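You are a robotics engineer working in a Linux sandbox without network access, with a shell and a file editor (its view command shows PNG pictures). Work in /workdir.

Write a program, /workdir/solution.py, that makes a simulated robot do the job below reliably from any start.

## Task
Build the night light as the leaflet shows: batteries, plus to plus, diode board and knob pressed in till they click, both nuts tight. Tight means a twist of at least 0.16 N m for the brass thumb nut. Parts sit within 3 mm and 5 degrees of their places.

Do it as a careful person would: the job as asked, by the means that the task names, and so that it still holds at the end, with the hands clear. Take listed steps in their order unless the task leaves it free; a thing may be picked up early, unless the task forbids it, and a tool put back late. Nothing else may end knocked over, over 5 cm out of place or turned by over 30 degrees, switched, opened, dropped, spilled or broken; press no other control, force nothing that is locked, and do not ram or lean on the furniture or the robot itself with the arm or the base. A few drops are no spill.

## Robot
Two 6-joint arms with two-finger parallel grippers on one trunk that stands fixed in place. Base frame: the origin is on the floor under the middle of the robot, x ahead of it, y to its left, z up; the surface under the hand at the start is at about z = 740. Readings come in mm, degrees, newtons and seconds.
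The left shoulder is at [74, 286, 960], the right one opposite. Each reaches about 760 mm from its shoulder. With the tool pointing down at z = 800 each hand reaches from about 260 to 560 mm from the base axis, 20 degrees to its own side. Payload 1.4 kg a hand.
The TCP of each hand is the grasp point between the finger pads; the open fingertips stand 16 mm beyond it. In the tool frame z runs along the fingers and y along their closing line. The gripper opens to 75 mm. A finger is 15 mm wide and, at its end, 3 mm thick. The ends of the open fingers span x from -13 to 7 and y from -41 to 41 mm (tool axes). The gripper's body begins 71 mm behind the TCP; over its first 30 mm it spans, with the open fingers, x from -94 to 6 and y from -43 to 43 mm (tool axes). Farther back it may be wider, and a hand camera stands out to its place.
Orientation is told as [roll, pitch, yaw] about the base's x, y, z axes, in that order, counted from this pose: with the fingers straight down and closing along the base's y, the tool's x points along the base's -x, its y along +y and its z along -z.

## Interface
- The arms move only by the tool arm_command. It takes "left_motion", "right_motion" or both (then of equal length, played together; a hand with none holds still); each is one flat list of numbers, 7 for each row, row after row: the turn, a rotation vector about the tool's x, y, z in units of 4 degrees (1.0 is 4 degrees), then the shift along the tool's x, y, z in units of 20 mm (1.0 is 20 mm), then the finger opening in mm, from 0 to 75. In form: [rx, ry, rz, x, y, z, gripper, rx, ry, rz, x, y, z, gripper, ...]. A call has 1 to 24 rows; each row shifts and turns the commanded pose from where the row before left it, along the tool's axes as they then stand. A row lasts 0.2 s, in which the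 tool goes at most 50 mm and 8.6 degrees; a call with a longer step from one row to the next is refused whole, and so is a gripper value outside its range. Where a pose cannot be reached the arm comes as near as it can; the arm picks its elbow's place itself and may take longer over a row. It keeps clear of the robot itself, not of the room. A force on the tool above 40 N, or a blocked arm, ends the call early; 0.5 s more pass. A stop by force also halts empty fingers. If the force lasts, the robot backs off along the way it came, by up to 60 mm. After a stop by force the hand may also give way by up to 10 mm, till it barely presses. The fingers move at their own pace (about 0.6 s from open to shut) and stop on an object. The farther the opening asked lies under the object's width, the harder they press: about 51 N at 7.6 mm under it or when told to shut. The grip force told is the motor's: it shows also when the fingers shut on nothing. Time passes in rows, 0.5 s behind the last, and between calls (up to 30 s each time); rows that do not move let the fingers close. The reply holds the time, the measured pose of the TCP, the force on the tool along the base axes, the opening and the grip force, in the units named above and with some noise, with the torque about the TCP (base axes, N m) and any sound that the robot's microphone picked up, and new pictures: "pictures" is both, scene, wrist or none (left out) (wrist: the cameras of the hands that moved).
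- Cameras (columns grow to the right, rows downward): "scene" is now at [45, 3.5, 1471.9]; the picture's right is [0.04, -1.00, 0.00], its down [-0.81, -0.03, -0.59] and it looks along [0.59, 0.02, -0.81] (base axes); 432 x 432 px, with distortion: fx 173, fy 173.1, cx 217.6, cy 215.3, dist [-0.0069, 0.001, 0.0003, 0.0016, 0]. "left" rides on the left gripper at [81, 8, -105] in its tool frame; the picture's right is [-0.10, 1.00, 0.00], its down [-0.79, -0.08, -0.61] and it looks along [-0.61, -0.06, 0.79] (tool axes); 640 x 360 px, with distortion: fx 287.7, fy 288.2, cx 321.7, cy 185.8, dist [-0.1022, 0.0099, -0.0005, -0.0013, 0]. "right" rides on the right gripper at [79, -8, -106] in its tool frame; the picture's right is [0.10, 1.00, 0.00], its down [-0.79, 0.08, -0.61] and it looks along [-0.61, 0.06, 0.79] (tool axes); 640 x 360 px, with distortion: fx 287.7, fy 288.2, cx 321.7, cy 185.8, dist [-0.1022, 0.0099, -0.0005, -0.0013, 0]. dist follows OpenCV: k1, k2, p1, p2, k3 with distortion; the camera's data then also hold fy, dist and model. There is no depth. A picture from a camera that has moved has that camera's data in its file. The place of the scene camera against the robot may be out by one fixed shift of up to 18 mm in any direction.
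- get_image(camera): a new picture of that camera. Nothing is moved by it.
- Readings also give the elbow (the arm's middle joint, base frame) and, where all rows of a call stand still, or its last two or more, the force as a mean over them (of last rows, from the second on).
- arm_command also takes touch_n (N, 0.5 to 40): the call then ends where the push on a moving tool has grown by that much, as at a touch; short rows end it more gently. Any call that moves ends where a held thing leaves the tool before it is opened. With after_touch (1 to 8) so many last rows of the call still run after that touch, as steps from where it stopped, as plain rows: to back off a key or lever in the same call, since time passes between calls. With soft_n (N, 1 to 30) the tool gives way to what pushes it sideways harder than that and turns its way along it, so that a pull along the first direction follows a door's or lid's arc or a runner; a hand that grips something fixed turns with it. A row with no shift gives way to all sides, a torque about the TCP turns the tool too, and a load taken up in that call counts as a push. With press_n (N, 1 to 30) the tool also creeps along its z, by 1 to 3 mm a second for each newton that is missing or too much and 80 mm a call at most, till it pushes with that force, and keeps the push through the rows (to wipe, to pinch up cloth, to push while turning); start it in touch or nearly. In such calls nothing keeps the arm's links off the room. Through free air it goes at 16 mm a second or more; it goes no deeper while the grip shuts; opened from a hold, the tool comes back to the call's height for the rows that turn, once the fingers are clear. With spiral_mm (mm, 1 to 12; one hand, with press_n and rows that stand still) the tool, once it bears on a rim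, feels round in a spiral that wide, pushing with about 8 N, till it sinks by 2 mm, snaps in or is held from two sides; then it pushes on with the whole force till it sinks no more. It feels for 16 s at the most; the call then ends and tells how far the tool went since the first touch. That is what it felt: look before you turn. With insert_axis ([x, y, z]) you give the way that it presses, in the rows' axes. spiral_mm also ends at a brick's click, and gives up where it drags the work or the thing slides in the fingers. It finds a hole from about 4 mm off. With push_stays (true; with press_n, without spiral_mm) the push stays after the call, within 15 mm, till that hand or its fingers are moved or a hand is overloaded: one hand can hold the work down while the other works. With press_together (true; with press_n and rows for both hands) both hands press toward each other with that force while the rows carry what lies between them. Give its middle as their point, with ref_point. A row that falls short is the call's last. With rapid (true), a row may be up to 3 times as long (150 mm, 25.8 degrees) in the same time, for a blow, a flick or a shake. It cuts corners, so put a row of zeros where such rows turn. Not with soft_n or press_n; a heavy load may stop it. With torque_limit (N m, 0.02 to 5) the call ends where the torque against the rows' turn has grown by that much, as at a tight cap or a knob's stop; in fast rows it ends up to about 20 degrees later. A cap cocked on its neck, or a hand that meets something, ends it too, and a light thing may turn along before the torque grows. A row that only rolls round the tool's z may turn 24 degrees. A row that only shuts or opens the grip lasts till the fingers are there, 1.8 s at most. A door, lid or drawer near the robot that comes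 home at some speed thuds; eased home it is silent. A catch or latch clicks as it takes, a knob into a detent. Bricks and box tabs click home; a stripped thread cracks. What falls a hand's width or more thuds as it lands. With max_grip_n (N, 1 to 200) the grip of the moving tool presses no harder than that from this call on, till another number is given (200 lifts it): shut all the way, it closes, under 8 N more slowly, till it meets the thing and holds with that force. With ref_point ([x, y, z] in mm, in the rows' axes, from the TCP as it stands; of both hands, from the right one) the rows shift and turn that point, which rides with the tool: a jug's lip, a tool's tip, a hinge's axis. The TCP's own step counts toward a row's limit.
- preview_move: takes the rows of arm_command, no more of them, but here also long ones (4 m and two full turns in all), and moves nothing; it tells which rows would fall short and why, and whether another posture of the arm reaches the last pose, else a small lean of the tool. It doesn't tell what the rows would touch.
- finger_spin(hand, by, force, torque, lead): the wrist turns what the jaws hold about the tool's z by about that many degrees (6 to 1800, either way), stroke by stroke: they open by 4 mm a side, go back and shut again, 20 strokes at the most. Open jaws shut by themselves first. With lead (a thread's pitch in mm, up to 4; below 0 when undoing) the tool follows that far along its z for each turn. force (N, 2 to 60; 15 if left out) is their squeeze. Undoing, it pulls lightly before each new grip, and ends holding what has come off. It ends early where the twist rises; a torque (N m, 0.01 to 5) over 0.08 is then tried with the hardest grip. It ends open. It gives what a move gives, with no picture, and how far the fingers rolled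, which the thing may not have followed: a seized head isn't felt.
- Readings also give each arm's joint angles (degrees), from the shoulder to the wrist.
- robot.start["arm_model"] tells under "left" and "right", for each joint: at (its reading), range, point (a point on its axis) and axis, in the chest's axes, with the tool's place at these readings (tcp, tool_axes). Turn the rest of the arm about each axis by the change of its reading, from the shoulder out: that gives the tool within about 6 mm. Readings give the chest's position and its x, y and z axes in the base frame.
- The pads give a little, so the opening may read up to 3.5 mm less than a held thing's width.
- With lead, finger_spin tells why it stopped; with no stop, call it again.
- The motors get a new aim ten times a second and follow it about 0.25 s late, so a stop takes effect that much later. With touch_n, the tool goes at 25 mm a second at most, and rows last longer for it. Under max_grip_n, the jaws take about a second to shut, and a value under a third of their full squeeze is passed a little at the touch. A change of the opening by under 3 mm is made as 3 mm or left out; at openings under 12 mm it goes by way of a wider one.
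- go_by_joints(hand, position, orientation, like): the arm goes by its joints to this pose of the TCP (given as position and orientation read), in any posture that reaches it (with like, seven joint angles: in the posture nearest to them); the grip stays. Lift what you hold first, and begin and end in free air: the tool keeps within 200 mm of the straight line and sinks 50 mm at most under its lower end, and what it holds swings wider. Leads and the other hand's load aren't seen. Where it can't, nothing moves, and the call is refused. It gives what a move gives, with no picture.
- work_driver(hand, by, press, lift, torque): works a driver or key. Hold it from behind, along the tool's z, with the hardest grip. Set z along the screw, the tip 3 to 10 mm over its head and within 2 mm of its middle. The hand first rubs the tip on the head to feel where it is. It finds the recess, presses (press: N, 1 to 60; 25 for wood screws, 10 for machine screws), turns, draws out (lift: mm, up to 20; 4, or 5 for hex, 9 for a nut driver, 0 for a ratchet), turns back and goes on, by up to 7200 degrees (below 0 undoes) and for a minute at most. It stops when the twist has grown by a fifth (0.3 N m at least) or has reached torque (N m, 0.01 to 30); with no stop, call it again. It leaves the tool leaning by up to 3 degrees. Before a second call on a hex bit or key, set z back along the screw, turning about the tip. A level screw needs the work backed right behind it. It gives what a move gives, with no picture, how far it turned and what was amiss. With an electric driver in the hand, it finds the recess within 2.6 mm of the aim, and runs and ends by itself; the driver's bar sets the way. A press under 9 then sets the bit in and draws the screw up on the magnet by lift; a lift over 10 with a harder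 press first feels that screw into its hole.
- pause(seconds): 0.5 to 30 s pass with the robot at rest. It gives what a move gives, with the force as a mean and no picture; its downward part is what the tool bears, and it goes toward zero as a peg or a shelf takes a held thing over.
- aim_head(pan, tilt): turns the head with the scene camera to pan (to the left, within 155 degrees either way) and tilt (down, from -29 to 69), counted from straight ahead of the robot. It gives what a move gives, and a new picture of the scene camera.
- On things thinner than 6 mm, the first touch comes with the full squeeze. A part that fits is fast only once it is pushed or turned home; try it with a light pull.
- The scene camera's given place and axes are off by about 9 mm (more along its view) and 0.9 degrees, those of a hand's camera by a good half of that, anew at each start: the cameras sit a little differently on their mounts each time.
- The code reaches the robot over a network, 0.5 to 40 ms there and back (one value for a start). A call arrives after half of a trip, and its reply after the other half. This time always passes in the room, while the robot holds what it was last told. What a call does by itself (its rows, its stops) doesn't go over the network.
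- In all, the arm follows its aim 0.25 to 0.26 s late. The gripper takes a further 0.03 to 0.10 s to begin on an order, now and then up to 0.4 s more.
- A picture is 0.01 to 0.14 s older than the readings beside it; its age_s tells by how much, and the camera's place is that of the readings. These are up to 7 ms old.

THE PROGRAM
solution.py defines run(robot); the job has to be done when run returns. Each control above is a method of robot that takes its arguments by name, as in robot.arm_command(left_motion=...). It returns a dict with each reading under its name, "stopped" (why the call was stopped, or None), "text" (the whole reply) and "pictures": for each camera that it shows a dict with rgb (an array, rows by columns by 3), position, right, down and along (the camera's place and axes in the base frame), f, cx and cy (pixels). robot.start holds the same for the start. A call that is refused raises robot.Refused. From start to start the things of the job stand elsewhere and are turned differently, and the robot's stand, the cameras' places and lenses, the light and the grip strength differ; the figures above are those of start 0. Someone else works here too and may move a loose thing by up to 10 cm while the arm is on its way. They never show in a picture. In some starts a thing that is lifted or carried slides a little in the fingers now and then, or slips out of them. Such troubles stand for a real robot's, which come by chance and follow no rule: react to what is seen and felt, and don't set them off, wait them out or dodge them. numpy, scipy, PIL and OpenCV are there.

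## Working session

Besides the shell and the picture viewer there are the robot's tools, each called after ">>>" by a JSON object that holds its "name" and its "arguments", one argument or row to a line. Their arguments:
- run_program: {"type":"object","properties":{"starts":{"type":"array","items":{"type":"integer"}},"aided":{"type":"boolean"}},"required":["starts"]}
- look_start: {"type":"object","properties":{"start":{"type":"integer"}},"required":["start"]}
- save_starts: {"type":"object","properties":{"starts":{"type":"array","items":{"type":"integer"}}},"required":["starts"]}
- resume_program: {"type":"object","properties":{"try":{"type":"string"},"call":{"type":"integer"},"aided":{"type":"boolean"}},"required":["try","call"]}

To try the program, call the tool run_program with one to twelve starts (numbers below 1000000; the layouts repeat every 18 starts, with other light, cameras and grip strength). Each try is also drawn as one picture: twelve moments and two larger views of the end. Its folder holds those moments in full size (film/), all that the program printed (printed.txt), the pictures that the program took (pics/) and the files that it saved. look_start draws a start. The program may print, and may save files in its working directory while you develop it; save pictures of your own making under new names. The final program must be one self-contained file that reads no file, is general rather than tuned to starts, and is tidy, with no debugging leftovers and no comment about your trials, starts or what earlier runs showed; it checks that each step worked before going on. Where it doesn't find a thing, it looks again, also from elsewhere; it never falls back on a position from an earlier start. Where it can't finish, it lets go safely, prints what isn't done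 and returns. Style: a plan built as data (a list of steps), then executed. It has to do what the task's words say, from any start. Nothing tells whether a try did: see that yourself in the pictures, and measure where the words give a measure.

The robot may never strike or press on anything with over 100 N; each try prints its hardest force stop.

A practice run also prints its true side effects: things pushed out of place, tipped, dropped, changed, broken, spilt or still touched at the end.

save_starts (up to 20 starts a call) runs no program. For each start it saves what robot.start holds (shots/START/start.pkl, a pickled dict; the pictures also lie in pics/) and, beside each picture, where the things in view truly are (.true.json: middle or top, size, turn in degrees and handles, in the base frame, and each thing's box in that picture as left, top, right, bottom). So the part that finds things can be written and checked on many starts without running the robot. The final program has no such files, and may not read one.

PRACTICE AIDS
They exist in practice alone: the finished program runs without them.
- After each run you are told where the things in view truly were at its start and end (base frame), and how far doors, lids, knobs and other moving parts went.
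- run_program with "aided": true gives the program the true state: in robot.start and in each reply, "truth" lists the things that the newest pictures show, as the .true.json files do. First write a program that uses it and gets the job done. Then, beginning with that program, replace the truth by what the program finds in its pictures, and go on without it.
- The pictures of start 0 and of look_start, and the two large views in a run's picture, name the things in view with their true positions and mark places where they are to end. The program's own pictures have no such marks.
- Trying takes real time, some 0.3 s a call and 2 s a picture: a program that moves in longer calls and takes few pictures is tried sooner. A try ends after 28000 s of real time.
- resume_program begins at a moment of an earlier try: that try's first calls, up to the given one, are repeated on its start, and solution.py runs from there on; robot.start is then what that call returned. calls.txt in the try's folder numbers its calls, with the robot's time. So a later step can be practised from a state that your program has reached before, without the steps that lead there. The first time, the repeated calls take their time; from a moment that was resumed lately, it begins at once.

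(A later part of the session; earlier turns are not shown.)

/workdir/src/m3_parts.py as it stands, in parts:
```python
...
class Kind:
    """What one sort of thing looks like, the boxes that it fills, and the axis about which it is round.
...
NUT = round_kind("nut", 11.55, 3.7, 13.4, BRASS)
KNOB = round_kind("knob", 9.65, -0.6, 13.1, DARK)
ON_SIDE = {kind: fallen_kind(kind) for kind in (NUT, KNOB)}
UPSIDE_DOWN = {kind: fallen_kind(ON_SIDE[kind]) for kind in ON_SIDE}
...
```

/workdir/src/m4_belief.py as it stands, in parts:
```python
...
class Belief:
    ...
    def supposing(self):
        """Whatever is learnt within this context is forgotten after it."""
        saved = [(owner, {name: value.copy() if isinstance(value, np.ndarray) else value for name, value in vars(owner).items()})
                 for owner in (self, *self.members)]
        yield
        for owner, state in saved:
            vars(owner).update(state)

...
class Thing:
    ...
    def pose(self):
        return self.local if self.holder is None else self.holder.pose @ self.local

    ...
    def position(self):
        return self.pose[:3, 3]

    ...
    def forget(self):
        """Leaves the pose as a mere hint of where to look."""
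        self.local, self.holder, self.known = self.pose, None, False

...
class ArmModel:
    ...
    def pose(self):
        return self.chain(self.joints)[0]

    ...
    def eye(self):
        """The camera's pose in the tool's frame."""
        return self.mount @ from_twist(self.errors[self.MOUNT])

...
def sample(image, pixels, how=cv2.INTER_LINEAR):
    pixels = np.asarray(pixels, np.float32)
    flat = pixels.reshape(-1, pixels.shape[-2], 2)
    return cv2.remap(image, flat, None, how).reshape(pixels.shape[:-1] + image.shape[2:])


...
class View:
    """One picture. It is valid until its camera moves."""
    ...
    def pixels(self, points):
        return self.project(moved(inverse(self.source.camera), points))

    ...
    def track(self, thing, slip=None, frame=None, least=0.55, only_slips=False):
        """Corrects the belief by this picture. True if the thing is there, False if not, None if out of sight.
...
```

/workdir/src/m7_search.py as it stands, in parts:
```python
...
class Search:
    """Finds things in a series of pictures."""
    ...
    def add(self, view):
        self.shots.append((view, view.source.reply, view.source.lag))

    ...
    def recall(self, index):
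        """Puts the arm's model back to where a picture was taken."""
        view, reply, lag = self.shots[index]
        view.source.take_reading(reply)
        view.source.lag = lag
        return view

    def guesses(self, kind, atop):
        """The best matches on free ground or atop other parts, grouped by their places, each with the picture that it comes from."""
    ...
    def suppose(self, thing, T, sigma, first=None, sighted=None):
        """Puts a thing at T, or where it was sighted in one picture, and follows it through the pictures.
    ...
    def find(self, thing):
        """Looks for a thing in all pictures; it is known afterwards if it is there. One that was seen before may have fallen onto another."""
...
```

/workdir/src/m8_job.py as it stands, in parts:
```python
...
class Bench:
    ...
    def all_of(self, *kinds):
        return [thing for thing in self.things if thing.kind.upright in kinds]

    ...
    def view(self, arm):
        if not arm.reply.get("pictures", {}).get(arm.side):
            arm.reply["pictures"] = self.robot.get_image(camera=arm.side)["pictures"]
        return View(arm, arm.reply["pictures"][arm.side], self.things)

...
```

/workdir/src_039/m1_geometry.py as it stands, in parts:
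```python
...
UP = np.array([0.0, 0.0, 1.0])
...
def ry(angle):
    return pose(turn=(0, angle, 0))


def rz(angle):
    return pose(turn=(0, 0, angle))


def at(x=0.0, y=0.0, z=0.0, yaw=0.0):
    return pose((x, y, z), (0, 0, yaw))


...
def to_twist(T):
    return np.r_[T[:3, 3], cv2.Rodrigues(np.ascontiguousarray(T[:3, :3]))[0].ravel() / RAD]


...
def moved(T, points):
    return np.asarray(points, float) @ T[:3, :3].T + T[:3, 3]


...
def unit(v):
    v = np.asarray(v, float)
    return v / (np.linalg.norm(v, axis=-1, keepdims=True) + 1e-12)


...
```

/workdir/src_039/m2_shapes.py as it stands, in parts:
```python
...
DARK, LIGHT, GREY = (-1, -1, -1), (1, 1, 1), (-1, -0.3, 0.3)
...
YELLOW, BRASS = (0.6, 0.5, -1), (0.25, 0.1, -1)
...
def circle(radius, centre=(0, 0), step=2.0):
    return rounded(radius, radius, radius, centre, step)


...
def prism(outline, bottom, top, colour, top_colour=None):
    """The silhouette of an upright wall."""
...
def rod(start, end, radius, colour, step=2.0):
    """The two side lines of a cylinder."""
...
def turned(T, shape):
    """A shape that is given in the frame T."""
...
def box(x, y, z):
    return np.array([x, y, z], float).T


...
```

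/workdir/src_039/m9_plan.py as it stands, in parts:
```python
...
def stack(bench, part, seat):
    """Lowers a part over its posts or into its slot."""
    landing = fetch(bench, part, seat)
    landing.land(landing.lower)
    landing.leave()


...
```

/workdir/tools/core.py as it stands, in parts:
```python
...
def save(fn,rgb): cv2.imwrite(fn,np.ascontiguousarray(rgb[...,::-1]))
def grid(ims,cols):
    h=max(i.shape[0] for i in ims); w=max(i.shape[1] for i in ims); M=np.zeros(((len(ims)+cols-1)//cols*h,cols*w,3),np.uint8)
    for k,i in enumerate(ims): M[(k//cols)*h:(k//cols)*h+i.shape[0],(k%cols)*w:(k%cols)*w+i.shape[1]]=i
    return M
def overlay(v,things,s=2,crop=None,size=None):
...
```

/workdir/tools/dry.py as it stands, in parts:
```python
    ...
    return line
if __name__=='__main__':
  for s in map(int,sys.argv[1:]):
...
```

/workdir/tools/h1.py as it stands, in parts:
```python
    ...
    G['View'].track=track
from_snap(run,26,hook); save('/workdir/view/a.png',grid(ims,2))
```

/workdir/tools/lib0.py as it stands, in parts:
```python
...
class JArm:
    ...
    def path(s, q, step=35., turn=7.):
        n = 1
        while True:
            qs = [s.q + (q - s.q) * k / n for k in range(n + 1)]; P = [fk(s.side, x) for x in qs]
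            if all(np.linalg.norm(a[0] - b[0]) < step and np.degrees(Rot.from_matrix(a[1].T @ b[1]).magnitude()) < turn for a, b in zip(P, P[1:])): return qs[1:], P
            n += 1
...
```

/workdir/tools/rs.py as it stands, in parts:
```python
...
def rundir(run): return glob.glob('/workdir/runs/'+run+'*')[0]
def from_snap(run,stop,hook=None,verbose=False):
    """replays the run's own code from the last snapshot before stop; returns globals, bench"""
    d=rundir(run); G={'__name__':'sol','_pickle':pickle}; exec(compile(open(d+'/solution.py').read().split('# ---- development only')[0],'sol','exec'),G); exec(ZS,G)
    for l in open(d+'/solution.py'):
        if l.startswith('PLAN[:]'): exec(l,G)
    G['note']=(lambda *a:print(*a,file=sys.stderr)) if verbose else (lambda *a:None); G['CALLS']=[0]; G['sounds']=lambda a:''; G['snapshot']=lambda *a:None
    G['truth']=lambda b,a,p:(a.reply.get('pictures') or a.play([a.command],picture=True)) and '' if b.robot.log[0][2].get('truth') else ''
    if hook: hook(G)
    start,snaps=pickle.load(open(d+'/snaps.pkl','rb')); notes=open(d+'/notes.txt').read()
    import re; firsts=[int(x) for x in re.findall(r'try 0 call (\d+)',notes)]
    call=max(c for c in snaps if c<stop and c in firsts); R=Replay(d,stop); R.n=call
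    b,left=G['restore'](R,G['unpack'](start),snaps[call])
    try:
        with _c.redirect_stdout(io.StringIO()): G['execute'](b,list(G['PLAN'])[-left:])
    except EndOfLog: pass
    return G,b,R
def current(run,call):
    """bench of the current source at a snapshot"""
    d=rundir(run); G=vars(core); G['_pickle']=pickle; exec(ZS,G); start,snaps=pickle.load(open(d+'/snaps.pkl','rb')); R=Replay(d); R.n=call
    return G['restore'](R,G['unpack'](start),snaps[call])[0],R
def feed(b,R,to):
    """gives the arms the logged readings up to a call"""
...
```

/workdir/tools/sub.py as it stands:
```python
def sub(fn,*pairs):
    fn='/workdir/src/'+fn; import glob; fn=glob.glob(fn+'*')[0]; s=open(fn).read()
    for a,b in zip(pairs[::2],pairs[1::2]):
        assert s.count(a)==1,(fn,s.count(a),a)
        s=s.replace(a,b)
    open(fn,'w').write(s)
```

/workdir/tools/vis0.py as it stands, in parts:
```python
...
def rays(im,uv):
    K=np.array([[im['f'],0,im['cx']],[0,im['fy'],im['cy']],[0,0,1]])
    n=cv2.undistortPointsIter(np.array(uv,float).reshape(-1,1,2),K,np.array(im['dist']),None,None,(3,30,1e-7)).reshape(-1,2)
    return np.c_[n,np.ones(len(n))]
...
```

```bash
cd /workdir && for s in 302 314 317 323; do echo $s; grep "VIEWS\|END" runs/042_start$s/notes.txt; done
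cat > tools/vw.py <<'EOF'
from rs import *
import re
def sets(run):
    out=[]; L=open(rundir(run)+'/notes.txt').read().split('\n')
    for i,l in enumerate(L):
        m=re.match(r'VIEWS (\w+) (\w+) (\d+) (\d+)',l)
        if m:
            e=[x for x in L[i:] if x.startswith('  END')]
            if e: out.append((m[1],m[2],int(m[3]),int(m[4]),int(e[0].split()[1]),eval(e[0].split(None,2)[2])))
    return out
def views(run,a,z):
    b,R=current(run,a)
    for n in range(a+1,z+1):
        arm=feed(b,R,n); r=R.log[n][2]
        if not isinstance(r,str) and r['pictures']: yield n,b,View(arm,arm.reply['pictures'][arm.side],b.things)
def crop(v,p,h=24,s=4):
    c=v.pixels(np.array(p,float)[None])[0].round().astype(int); im=np.pad(v.rgb,((h,h),(h,h),(0,0)))
    c=np.clip(c,0,(639,359)); o=im[c[1]:c[1]+2*h,c[0]:c[0]+2*h]
    return cv2.resize((255*(o/255.)**.7).astype(np.uint8),None,fx=s,fy=s,interpolation=cv2.INTER_CUBIC)
if __name__=='__main__':
    ims=[]
    for s in (302,314,317,323):
        run=f'042_start{s}'
        for name,label,dist,a,z,T in sets(run):
            if name!=sys.argv[1] or dist!=int(sys.argv[2]): continue
            t=T[-1]
            for n,b,v in views(run,a,z):
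                o=crop(v,t[0],30,3); cv2.putText(o,f'{s}:{n} t{t[2]}',(2,12),0,.45,(255,0,0),1); ims.append(o)
    save('/workdir/view/a.png',grid(ims,8))
EOF
cd tools && python3 vw.py nut 190
```

```text
302
VIEWS nut side 190 55 [325.47  53.69 739.99  -0.    -0.    59.61]
  END 65 [([287.0, 554.0, 755.0], 90.0, 17), ([328.0, 53.0, 752.0], 150.0, 90), ([390.0, -171.0, 753.0], -73.0, 0)]
VIEWS nut side 290 65 [325.47  53.69 739.99  -0.    -0.    59.61]
  END 71 [([287.0, 554.0, 755.0], 90.0, 17), ([328.0, 53.0, 752.0], 150.0, 90), ([390.0, -171.0, 753.0], -73.0, 0)]
VIEWS nut unknown 190 86 [327.37  94.32 764.04 -39.69 -68.42 -50.7 ]
  END 92 [([287.0, 554.0, 755.0], 90.0, 17), ([314.0, 109.0, 747.0], 16.0, 180), ([390.0, -171.0, 753.0], -73.0, 0)]
VIEWS knob unknown 190 100 [ 389.5  -102.85  745.98    0.71   -0.68   -0.06]
  END 106 [([388.0, -103.0, 753.0], -17.0, 0)]
314
VIEWS nut side 190 55 [324.95  47.44 739.84  -0.     0.   120.13]
  END 65 [([234.0, 441.0, 761.0], 79.0, 0), ([325.0, 45.0, 752.0], 30.0, 90)]
VIEWS nut side 290 65 [324.95  47.44 739.84  -0.     0.   120.13]
  END 71 [([234.0, 441.0, 761.0], 79.0, 0), ([325.0, 45.0, 752.0], 30.0, 90)]
VIEWS nut down 190 86 [327.7   49.61 739.98  -0.     0.    30.02]
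  END 92 [([234.0, 441.0, 761.0], 79.0, 0), ([326.0, 47.0, 747.0], -90.0, 180)]
VIEWS nut down 290 92 [327.7   49.61 739.98  -0.     0.    30.02]
  END 98 [([234.0, 441.0, 761.0], 79.0, 0), ([326.0, 47.0, 747.0], -90.0, 180)]
VIEWS nut up 190 131 [352.48  51.23 739.96   0.    -0.    30.3 ]
  END 141 [([234.0, 441.0, 761.0], 79.0, 0), ([353.0, 49.0, 747.0], 132.0, 0)]
VIEWS knob side 190 160 [350.82 -24.64 739.96   0.    -0.    60.07]
  END 166 [([352.0, -28.0, 750.0], -30.0, 90)]
VIEWS knob side 290 166 [350.82 -24.64 739.96   0.    -0.    60.07]
  END 172 [([352.0, -28.0, 750.0], -30.0, 90)]
VIEWS knob unknown 190 180 [350.82 -24.64 739.96   0.    -0.    60.07]
  END 186 [([352.0, -28.0, 750.0], -30.0, 90)]
317
VIEWS nut side 190 52 [ 336.29 -320.74  740.      0.      0.   -120.15]
  END 59 [([409.0, 336.0, 761.0], -101.0, 0), ([333.0, -322.0, 752.0], 149.0, 90), ([479.0, -424.0, 753.0], 147.0, 0)]
VIEWS nut side 290 59 [ 336.29 -320.74  740.      0.      0.   -120.15]
  END 65 [([409.0, 336.0, 761.0], -101.0, 0), ([333.0, -322.0, 752.0], 149.0, 90), ([479.0, -424.0, 753.0], 147.0, 0)]
VIEWS nut down 190 80 [ 311.32 -325.65  739.98   -0.     -0.     89.79]
  END 86 [([409.0, 336.0, 761.0], -101.0, 0), ([310.0, -325.0, 747.0], -5.0, 180), ([479.0, -424.0, 753.0], 147.0, 0)]
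VIEWS nut down 290 86 [ 311.32 -325.65  739.98   -0.     -0.     89.79]
  END 92 [([409.0, 336.0, 761.0], -101.0, 0), ([310.0, -325.0, 747.0], -5.0, 180), ([479.0, -424.0, 753.0], 147.0, 0)]
VIEWS nut up 190 121 [ 312.78 -324.33  739.99   -0.     -0.     89.67]
  END 127 [([409.0, 336.0, 761.0], -101.0, 0), ([312.0, -324.0, 747.0], 32.0, 0), ([479.0, -424.0, 753.0], 147.0, 0)]
VIEWS knob side 190 141 [ 380.94 -127.16  739.99    0.     -0.    120.37]
  END 147 [([381.0, -129.0, 750.0], -149.0, 90)]
VIEWS knob side 290 147 [ 380.94 -127.16  739.99    0.     -0.    120.37]
  END 153 [([381.0, -129.0, 750.0], -149.0, 90)]
VIEWS knob down 190 169 [ 382.07 -122.86  739.87    0.     -0.    -29.89]
  END 175 [([378.0, -121.0, 747.0], 27.0, 180)]
VIEWS knob down 290 175 [ 382.07 -122.86  739.87    0.     -0.    -29.89]
  END 181 [([378.0, -121.0, 747.0], 27.0, 180)]
VIEWS knob unknown 190 208 [ 385.25 -125.79  740.05   -0.     -0.    -60.01]
  END 214 [([437.0, -133.0, 750.0], 11.0, 90)]
323
VIEWS nut side 190 56 [303.36 -63.92 739.96  -0.     0.    60.36]
  END 63 [([306.0, 451.0, 755.0], -86.0, 14), ([304.0, -63.0, 752.0], 149.0, 90), ([244.0, -435.0, 747.0], 56.0, 0)]
VIEWS nut side 290 63 [303.36 -63.92 739.96  -0.     0.    60.36]
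  END 69 [([306.0, 451.0, 755.0], -86.0, 14), ([304.0, -63.0, 752.0], 149.0, 90), ([244.0, -435.0, 747.0], 56.0, 0)]
VIEWS nut down 190 89 [ 322.33   74.79  739.98   -0.     -0.   -149.96]
  END 96 [([306.0, 451.0, 755.0], -86.0, 14), ([322.0, 75.0, 747.0], -139.0, 180), ([244.0, -435.0, 747.0], 56.0, 0)]
VIEWS nut down 290 96 [ 322.33   74.79  739.98   -0.     -0.   -149.96]
  END 102 [([306.0, 451.0, 755.0], -86.0, 14), ([322.0, 75.0, 747.0], -139.0, 180), ([244.0, -435.0, 747.0], 56.0, 0)]
VIEWS nut up 190 140 [299.56 -73.36 739.99  -0.     0.   149.76]
  END 146 [([306.0, 451.0, 755.0], -86.0, 14), ([301.0, -74.0, 747.0], 96.0, 0), ([244.0, -435.0, 747.0], 56.0, 0)]
VIEWS knob unknown 190 250 [394.29 -97.26 740.     0.     0.    60.71]
  END 256 [([396.0, -101.0, 750.0], -30.0, 90)]
```

View /workdir/view/a.png

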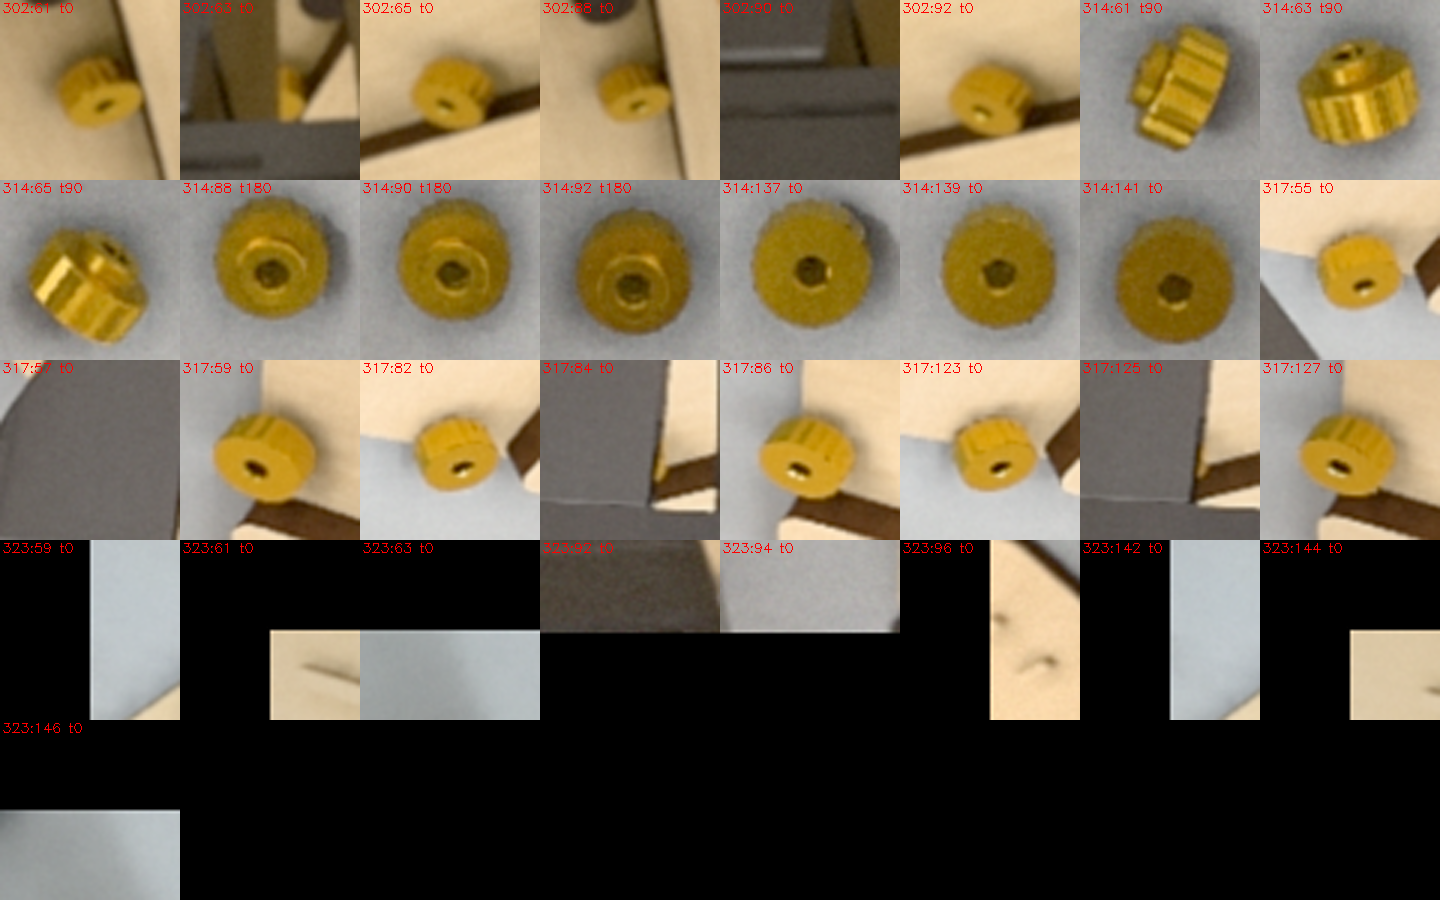

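```bash
cd /workdir/tools && python3 - <<'EOF'
s=open('vw.py').read()
s=s.replace("eval(e[0].split(None,2)[2])))","min(eval(e[0].split(None,2)[2]),key=lambda t:np.linalg.norm(np.array(t[0][:2])-[float(x) for x in l.split('[')[1].split()[:2]]))))").replace("t=T[-1]","t=T")
open('vw.py','w').write(s)
EOF
python3 vw.py nut 190; cp ../view/a.png ../view/b.png; python3 vw.py knob 190
```

```text
(no output)
```

View /workdir/view/b.png

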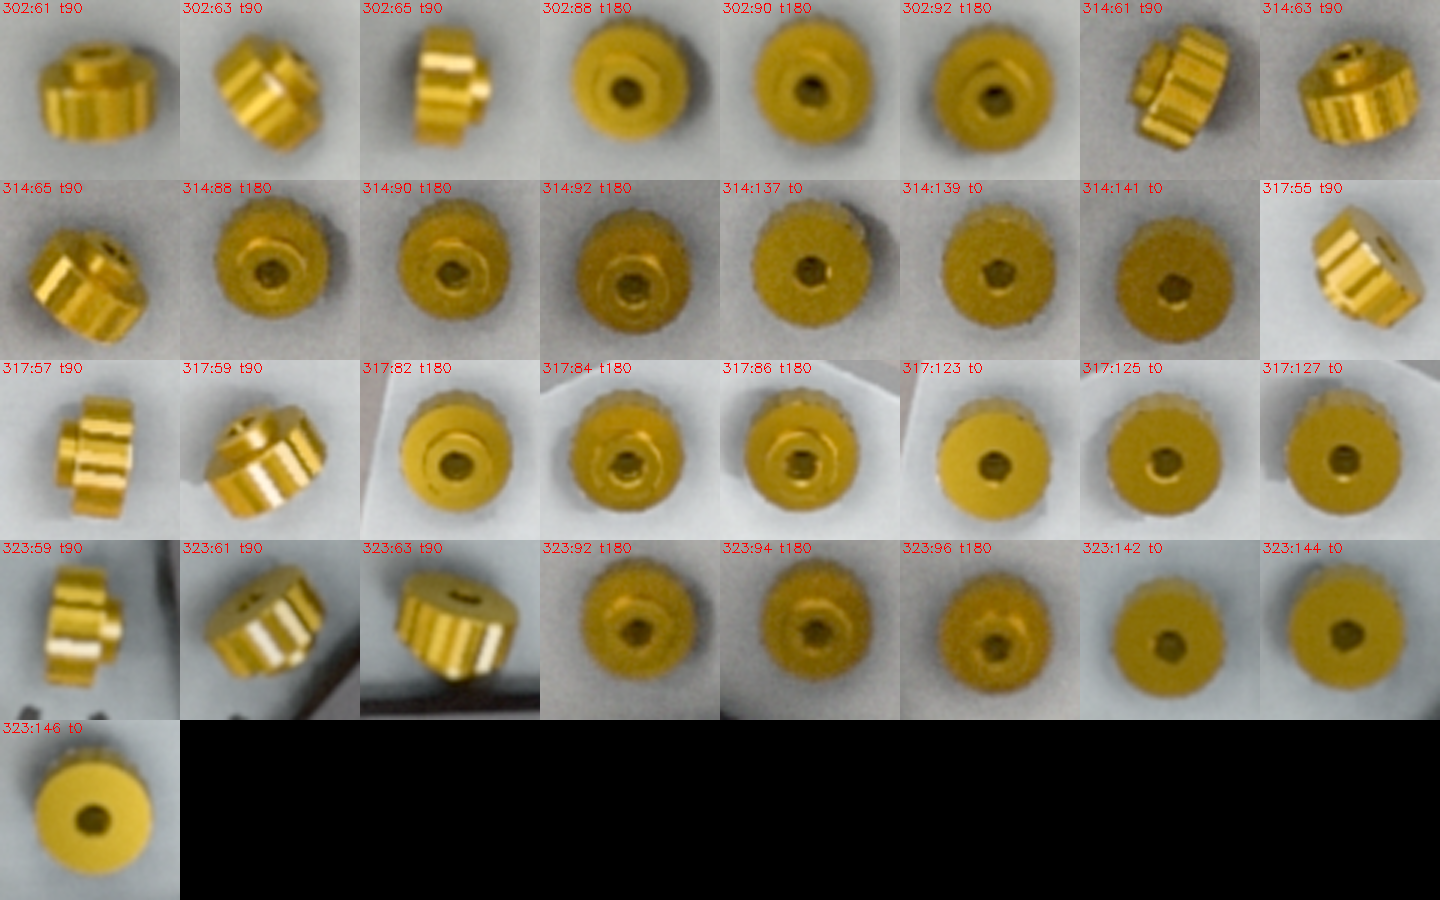

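View /workdir/view/a.png

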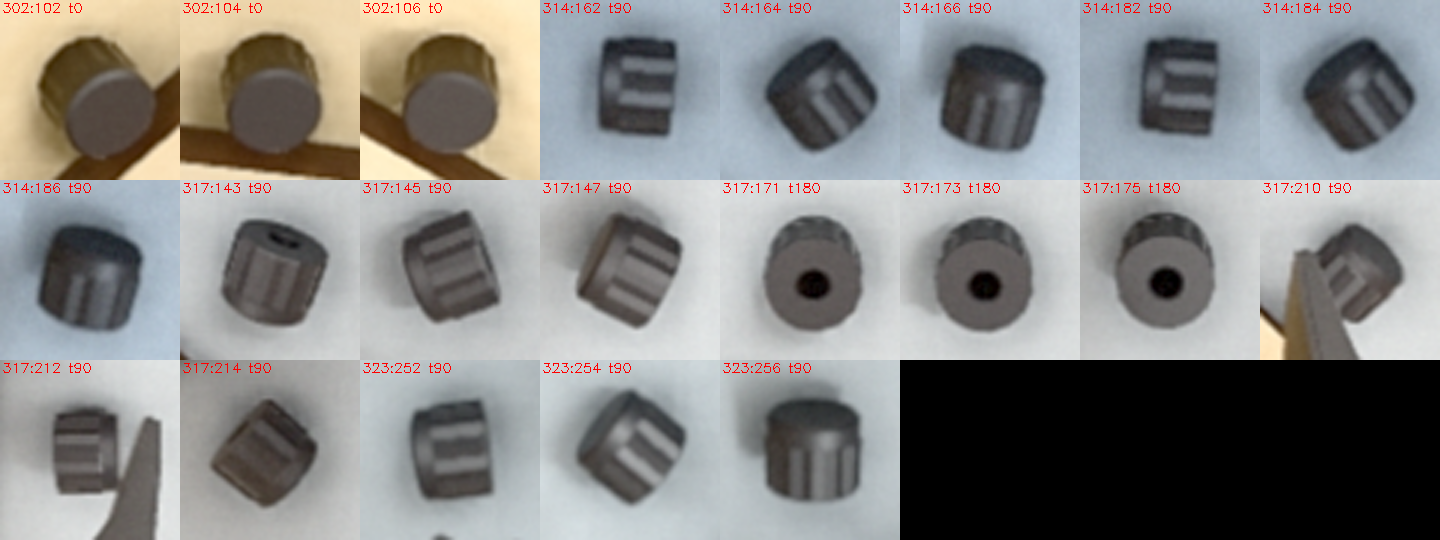

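```bash
cd /workdir/tools && cat > po.py <<'EOF'
from vw import *
def ring(view,T,radii):
    """how marked a ring on the top face is"""
    ang=np.arange(48)*np.pi/24; r=np.arange(radii[0]-.5,radii[1]+.51,.5)
    P=np.stack([np.outer(r,np.cos(ang)),np.outer(r,np.sin(ang)),np.full((len(r),48),13.5)],-1)
    g=sample(view.smooth,view.pixels(moved(T,P)))[...,:2].mean(-1).reshape(len(r),8,6).mean(2)
    return abs(g[2:]-g[:-2]).max(0)/g.mean()
for s in (302,314,317,323):
    run=f'042_start{s}'
    for name,label,dist,a,z,T in sets(run):
        if dist!=int(sys.argv[1]) or name not in sys.argv[2:]: continue
        b,R=current(run,a); S=Search(b.belief,b.things)
        for n in range(a+1,z+1):
            arm=feed(b,R,n); r=R.log[n][2]
            if not isinstance(r,str) and r['pictures']: S.add(View(arm,arm.reply['pictures'][arm.side],b.things))
        part=min(b.all_of(NUT if name=='nut' else KNOB),key=lambda t:np.linalg.norm(t.position[:2]-T[0][:2])); up=part.kind.upright
        print(s,name,a,T)
        for kind in (up,UPSIDE_DOWN[up],ON_SIDE[up]):
            t0=time.time()
            with b.belief.supposing():
                part.kind=kind; part.forget(); S.find(part)
                print('   ',kind.spins,part.known,S.tally.round(),to_twist(part.pose).round(),f'{time.time()-t0:.1f}s',end=' ')
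                if part.known and kind is up:
                    print([np.median(ring(S.recall(i),part.pose,(6,8) if name=='nut' else (2.5,4.5))).round(3) for i in range(len(S.shots))],end='')
                print()
EOF
python3 po.py 190 nut > /tmp/n.txt & python3 po.py 190 knob > /tmp/k.txt; wait; cat /tmp/n.txt /tmp/k.txt | sed 's/np.float32//g'
```

```text
302 nut 55 ([328.0, 53.0, 752.0], 150.0, 90)
    2 False [0. 0.] [325.  54. 740.  -0.  -0.  60.] 1.8s 
    2 False [0. 0.] [325.  54. 740.  -0.  -0.  60.] 2.3s 
    None False [0. 0.] [325.  54. 740.  -0.  -0.  60.] 2.7s 
302 nut 86 ([314.0, 109.0, 747.0], 16.0, 180)
    2 True [216.   3.] [315. 110. 740.  -1.  -0.  -0.] 1.2s [(0.066), (0.068), (0.056)]
    2 True [214.   3.] [315. 110. 740.  -1.  -0.   0.] 1.3s 
    None False [0. 0.] [327.  94. 764. -40. -68. -51.] 3.5s 
314 nut 55 ([325.0, 45.0, 752.0], 30.0, 90)
    2 False [0. 0.] [325.  47. 740.  -0.   0. 120.] 2.8s 
    2 False [0. 0.] [325.  47. 740.  -0.   0. 120.] 2.6s 
    None False [0. 0.] [325.  47. 740.  -0.   0. 120.] 3.7s 
314 nut 86 ([326.0, 47.0, 747.0], -90.0, 180)
    2 True [219.   4.] [327.  49. 740.  -0.  -0.   0.] 1.0s [(0.101), (0.05), (0.106)]
    2 True [218.   4.] [327.  48. 740.  -0.  -0.   0.] 1.6s 
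    None False [0. 0.] [328.  50. 740.  -0.   0.  30.] 3.2s 
314 nut 131 ([353.0, 49.0, 747.0], 132.0, 0)
    2 True [210.  13.] [354.  50. 740.  -0.  -0.  -0.] 0.7s [(0.014), (0.021), (0.026)]
    2 True [212.  11.] [354.  50. 740.  -0.  -0.  -0.] 1.2s 
    None False [0. 0.] [352.  51. 740.   0.  -0.  30.] 3.7s 
317 nut 52 ([333.0, -322.0, 752.0], 149.0, 90)
    2 True [70. 25.] [ 526. -263.  760.   -1.    2.   -0.] 2.3s [(0.004), (0.008), (0.012)]
    2 True [59. 18.] [ 530. -263.  760.   -1.    2.   -1.] 2.3s 
    None False [0. 0.] [ 336. -321.  740.    0.    0. -120.] 4.6s 
317 nut 80 ([310.0, -325.0, 747.0], -5.0, 180)
    2 True [216.   6.] [ 311. -326.  739.   -0.   -0.    0.] 1.4s [(0.084), (0.075), (0.067)]
    2 True [216.   6.] [ 311. -326.  740.   -0.   -0.    0.] 0.9s 
    None False [0. 0.] [ 311. -326.  740.   -0.   -0.   90.] 3.4s 
317 nut 121 ([312.0, -324.0, 747.0], 32.0, 0)
    2 True [209.  13.] [ 313. -325.  740.   -0.    0.   -0.] 1.2s [(0.01), (0.009), (0.006)]
    2 True [208.  14.] [ 313. -325.  740.   -0.    0.    0.] 1.6s 
    None False [0. 0.] [ 313. -324.  740.   -0.   -0.   90.] 3.9s 
323 nut 56 ([304.0, -63.0, 752.0], 149.0, 90)
    2 False [0. 0.] [303. -64. 740.  -0.   0.  60.] 0.7s 
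    2 False [0. 0.] [303. -64. 740.  -0.   0.  60.] 1.5s 
    None False [0. 0.] [303. -64. 740.  -0.   0.  60.] 2.0s 
323 nut 89 ([322.0, 75.0, 747.0], -139.0, 180)
    2 True [221.   2.] [324.  77. 740.   0.  -0.   0.] 1.0s [(0.076), (0.088), (0.079)]
    2 True [220.   2.] [324.  76. 740.   0.  -0.   0.] 1.3s 
    None False [0. 0.] [ 322.   75.  740.   -0.   -0. -150.] 3.5s 
323 nut 140 ([301.0, -74.0, 747.0], 96.0, 0)
    2 True [205.  19.] [301. -75. 740.   0.  -0.   0.] 1.4s [(0.006), (0.012), (0.017)]
    2 True [209.  13.] [301. -74. 740.   1.   0.   0.] 1.2s 
    None False [0. 0.] [300. -73. 740.  -0.   0. 150.] 3.1s 
302 knob 100 ([388.0, -103.0, 753.0], -17.0, 0)
    2 True [144.  60.] [ 389. -103.  746.    0.    0.    0.] 8.0s [(0.005), (0.009), (0.007)]
    2 True [143.  61.] [ 388. -103.  746.    0.   -0.   -0.] 6.5s 
    None False [49. 31.] [ 390. -103.  746.    1.   -1.   -0.] 6.1s 
314 knob 160 ([352.0, -28.0, 750.0], -30.0, 90)
    2 False [19. 17.] [351. -25. 740.   0.  -0.  60.] 5.2s 
    2 False [35. 22.] [351. -25. 740.   0.  -0.  60.] 6.6s 
    None False [0. 0.] [351. -25. 740.   0.  -0.  60.] 6.1s 
314 knob 180 ([352.0, -28.0, 750.0], -30.0, 90)
    2 False [79. 51.] [351. -25. 740.   0.  -0.  60.] 6.2s 
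    2 False [75. 58.] [351. -25. 740.   0.  -0.  60.] 5.7s 
    None False [78. 54.] [351. -25. 740.   0.  -0.  60.] 6.4s 
317 knob 141 ([381.0, -129.0, 750.0], -149.0, 90)
    2 False [44. 23.] [ 381. -127.  740.    0.   -0.  120.] 5.5s 
    2 True [41. 11.] [525.  36. 766.   1.  -0.   1.] 6.2s 
    None True [191.  16.] [ 382. -130.  740.    0.    0.  -59.] 3.5s 
317 knob 169 ([378.0, -121.0, 747.0], 27.0, 180)
    2 True [200.   1.] [ 379. -122.  740.    0.   -0.    0.] 0.7s [(0.709), (0.826), (0.898)]
    2 True [199.   1.] [ 379. -122.  740.    0.   -1.    0.] 0.7s 
    None False [0. 0.] [ 382. -123.  740.    0.   -0.  -30.] 3.9s 
317 knob 208 ([437.0, -133.0, 750.0], 11.0, 90)
    2 True [49.  2.] [535.  42. 758.   1.  -0.  -0.] 3.1s [(nan), (0.073), (0.014)]
    2 False [37. 29.] [ 385. -126.  740.   -0.   -0.  -60.] 2.8s 
    None False [0. 0.] [ 385. -126.  740.   -0.   -0.  -60.] 3.3s 
323 knob 250 ([396.0, -101.0, 750.0], -30.0, 90)
    2 False [75. 51.] [394. -97. 740.   0.   0.  61.] 5.2s 
    2 False [82. 50.] [394. -97. 740.   0.   0.  61.] 5.2s 
    None True [183.  24.] [ 396. -102.  740.   -1.   -1. -120.] 2.6s /workdir/tools/po.py:7: RuntimeWarning: invalid value encountered in divide
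  return abs(g[2:]-g[:-2]).max(0)/g.mean()
```

```bash
cd /workdir && python3 - <<'EOF'
import sys; sys.path.insert(0,'tools')
from sub import sub
sub('m3','''def round_kind(name, radius, bottom, top, colour):
    shapes = [prism(circle(radius, step=1.0), bottom, top, colour), rod((0, 0, bottom + 1), (0, 0, top - 1), radius + 0.1, colour)]
    return Kind(name, shapes, [box((-radius, radius), (-radius, radius), (0, 14))], spins=2)


def fallen_kind(tipped):
    """The way in which a round part lies a quarter turn before it lies as tipped: on its side, with x toward its top, or upside down."""
    kind, on_side = tipped.upright, tipped.upright is tipped
    T = at(z=kind.high[0] if on_side else 7) @ ry(90 if on_side else 180) @ at(z=-7)
    fallen = Kind(kind.name, [turned(T, kind.edges)], [np.sort(moved(T, kind.solids[0]), 0).round(2)], None if on_side else 2, False)
    fallen.upright, fallen.tipped = kind, tipped
    return fallen
''','''def drum(radius, bottom, top, colour):
    return [prism(circle(radius, step=1.0), bottom, top, colour), rod((0, 0, bottom + 1), (0, 0, top - 1), radius + 0.1, colour)]


def round_kind(name, radius, bottom, top, colour):
    return Kind(name, drum(radius, bottom, top, colour), [box((-radius, radius), (-radius, radius), (0, 14))], spins=2)


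def fallen_kind(tipped, colour, *drums):
    """The way in which a round part lies a quarter turn before it lies as tipped: on its side, with x toward its top, or upside down."""
    kind, on_side = tipped.upright, tipped.upright is tipped
    T = at(z=kind.high[0] if on_side else 7) @ ry(90 if on_side else 180) @ at(z=-7)
    shapes = [shape for size in drums for shape in drum(*size, colour)]

    def seen(eye):
        edges = np.concatenate([shape(eye) for shape in shapes])
        x, y, z = (edges[:, :3] + np.multiply.outer(np.arange(-20, 21), unit(eye - edges[:, :3]))).T
        return edges[~np.any([(np.hypot(x, y) < radius - 0.4) & (z > low + 0.2) & (z < high - 0.2) for radius, low, high in drums], (0, 2))]
    fallen = Kind(kind.name, [turned(T, seen)], [np.sort(moved(T, kind.solids[0]), 0).round(2)], None if on_side else 2, False)
    fallen.upright, fallen.tipped = kind, tipped
    return fallen
''')
sub('m3','''ON_SIDE = {kind: fallen_kind(kind) for kind in (NUT, KNOB)}
UPSIDE_DOWN = {kind: fallen_kind(ON_SIDE[kind]) for kind in ON_SIDE}
''','''PROFILES = {NUT: (BRASS, (11.55, 4, 14), (6, 0, 4.5)), KNOB: (DARK, (9.65, 0, 13.7))}
ON_SIDE = {kind: fallen_kind(kind, *PROFILES[kind]) for kind in PROFILES}
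UPSIDE_DOWN = {kind: fallen_kind(ON_SIDE[kind], *PROFILES[kind]) for kind in PROFILES}
''')
sub('m7','''            points, outward = moved(T, edges[:, :3]), edges[:, 6:9] @ T[:3, :3].T
            points = eye + (points - eye) * ((height - eye[2]) / (points[:, 2:] - eye[2]))
''','''            rays = np.array([moved(T, edges[:, :3] + 0.05 * step) - eye for step in (0, edges[:, 3:6], edges[:, 6:9])])
            points, ahead, outside = eye + rays * ((height - eye[2]) / rays[..., 2:])
            outward = np.cross(ahead - points, UP)
            outward *= np.sign((outward * (outside - points)).sum(1, keepdims=True))
''')
EOF
cd tools; cat > ps.py <<'EOF'
from vw import *
ims=[]
for s in (302,314,317,323):
    run=f'042_start{s}'
    for name,label,dist,a,z,T in sets(run):
        if dist!=int(sys.argv[1]) or name not in sys.argv[2:] or T[2]!=90: continue
        b,R=current(run,a); S=Search(b.belief,b.things)
        for n in range(a+1,z+1):
            arm=feed(b,R,n); r=R.log[n][2]
            if not isinstance(r,str) and r['pictures']: S.add(View(arm,arm.reply['pictures'][arm.side],b.things))
        part=min(b.all_of(NUT if name=='nut' else KNOB),key=lambda t:np.linalg.norm(t.position[:2]-T[0][:2])); up=part.kind.upright
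        part.kind=ON_SIDE[up]; old=part.pose; part.forget(); t0=time.time(); S.find(part)
        print(s,name,a,T,part.known,S.tally.round(),to_twist(part.pose).round(),to_twist(old).round(),f'{time.time()-t0:.1f}s',[round(g[0][0],2) for g in S.guesses(part.kind,False)[:3]])
        for turn in (0,180):
            with b.belief.supposing(): print('     ',S.suppose(part,part.pose@rz(turn),(3,3,.3,.2,.2,6)).round())
        if not part.known: S.suppose(part,old,(3,3,.3,.2,.2,6))
        for i in range(len(S.shots)):
            v=S.recall(i)
            with b.belief.supposing():
                v.track(part,least=.2); ims.append(overlay(v,[part],4,size=(200,200)))
save('/workdir/view/'+sys.argv[2]+'.png',grid(ims,6))
EOF
python3 ps.py 190 nut > /tmp/n.txt & python3 ps.py 190 knob > /tmp/k.txt; wait; cat /tmp/n.txt /tmp/k.txt | sed 's/np.float32//g'
```

```text
302 nut 55 ([328.0, 53.0, 752.0], 150.0, 90) True [227.  31.] [ 329.   53.  740.    0.    0. -120.] [325.  54. 740.  -0.  -0.  60.] 2.3s [(0.62), (0.58), (0.43)]
      [226.  32.]
      [ 52. 207.]
314 nut 55 ([325.0, 45.0, 752.0], 30.0, 90) True [232.  25.] [326.  46. 740.  -0.  -0. -61.] [325.  47. 740.  -0.   0. 120.] 4.2s [(0.48), (0.41), (0.38)]
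      [233.  24.]
      [156. 103.]
317 nut 52 ([333.0, -322.0, 752.0], 149.0, 90) True [236.  17.] [ 335. -323.  740.    0.   -0.   59.] [ 336. -321.  740.    0.    0. -120.] 2.8s [(0.41), (0.38)]
      [231.  24.]
      [117. 140.]
323 nut 56 ([304.0, -63.0, 752.0], 149.0, 90) True [215.  44.] [ 304.  -64.  740.   -0.   -0. -122.] [303. -64. 740.  -0.   0.  60.] 2.0s []
      [216.  43.]
      [174.  86.]
314 knob 160 ([352.0, -28.0, 750.0], -30.0, 90) True [193.  13.] [ 352.  -27.  740.   -4.   -2. -122.] [351. -25. 740.   0.  -0.  60.] 3.3s [(0.77), (0.77), (0.76)]
      [192.  14.]
      [193.  13.]
314 knob 180 ([352.0, -28.0, 750.0], -30.0, 90) True [193.  14.] [ 352.  -27.  740.   -4.   -2. -122.] [351. -25. 740.   0.  -0.  60.] 2.9s [(0.78), (0.78), (0.77)]
      [194.  13.]
      [193.  14.]
317 knob 141 ([381.0, -129.0, 750.0], -149.0, 90) True [192.  15.] [ 382. -129.  740.    0.    0.  -59.] [ 381. -127.  740.    0.   -0.  120.] 1.7s [(0.79), (0.8), (0.73)]
      [178.  29.]
      [179.  28.]
317 knob 208 ([437.0, -133.0, 750.0], 11.0, 90) True [144.  13.] [ 439. -133.  740.   -0.   -0.  -79.] [ 385. -126.  740.   -0.   -0.  -60.] 2.4s [(0.83), (0.77), (0.82)]
      [140.  17.]
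      [140.  17.]
323 knob 250 ([396.0, -101.0, 750.0], -30.0, 90) True [184.  23.] [ 396. -101.  740.   -1.   -1. -120.] [394. -97. 740.   0.   0.  61.] 1.9s [(0.83), (0.75), (0.79)]
      [174.  34.]
      [174.  34.]
```

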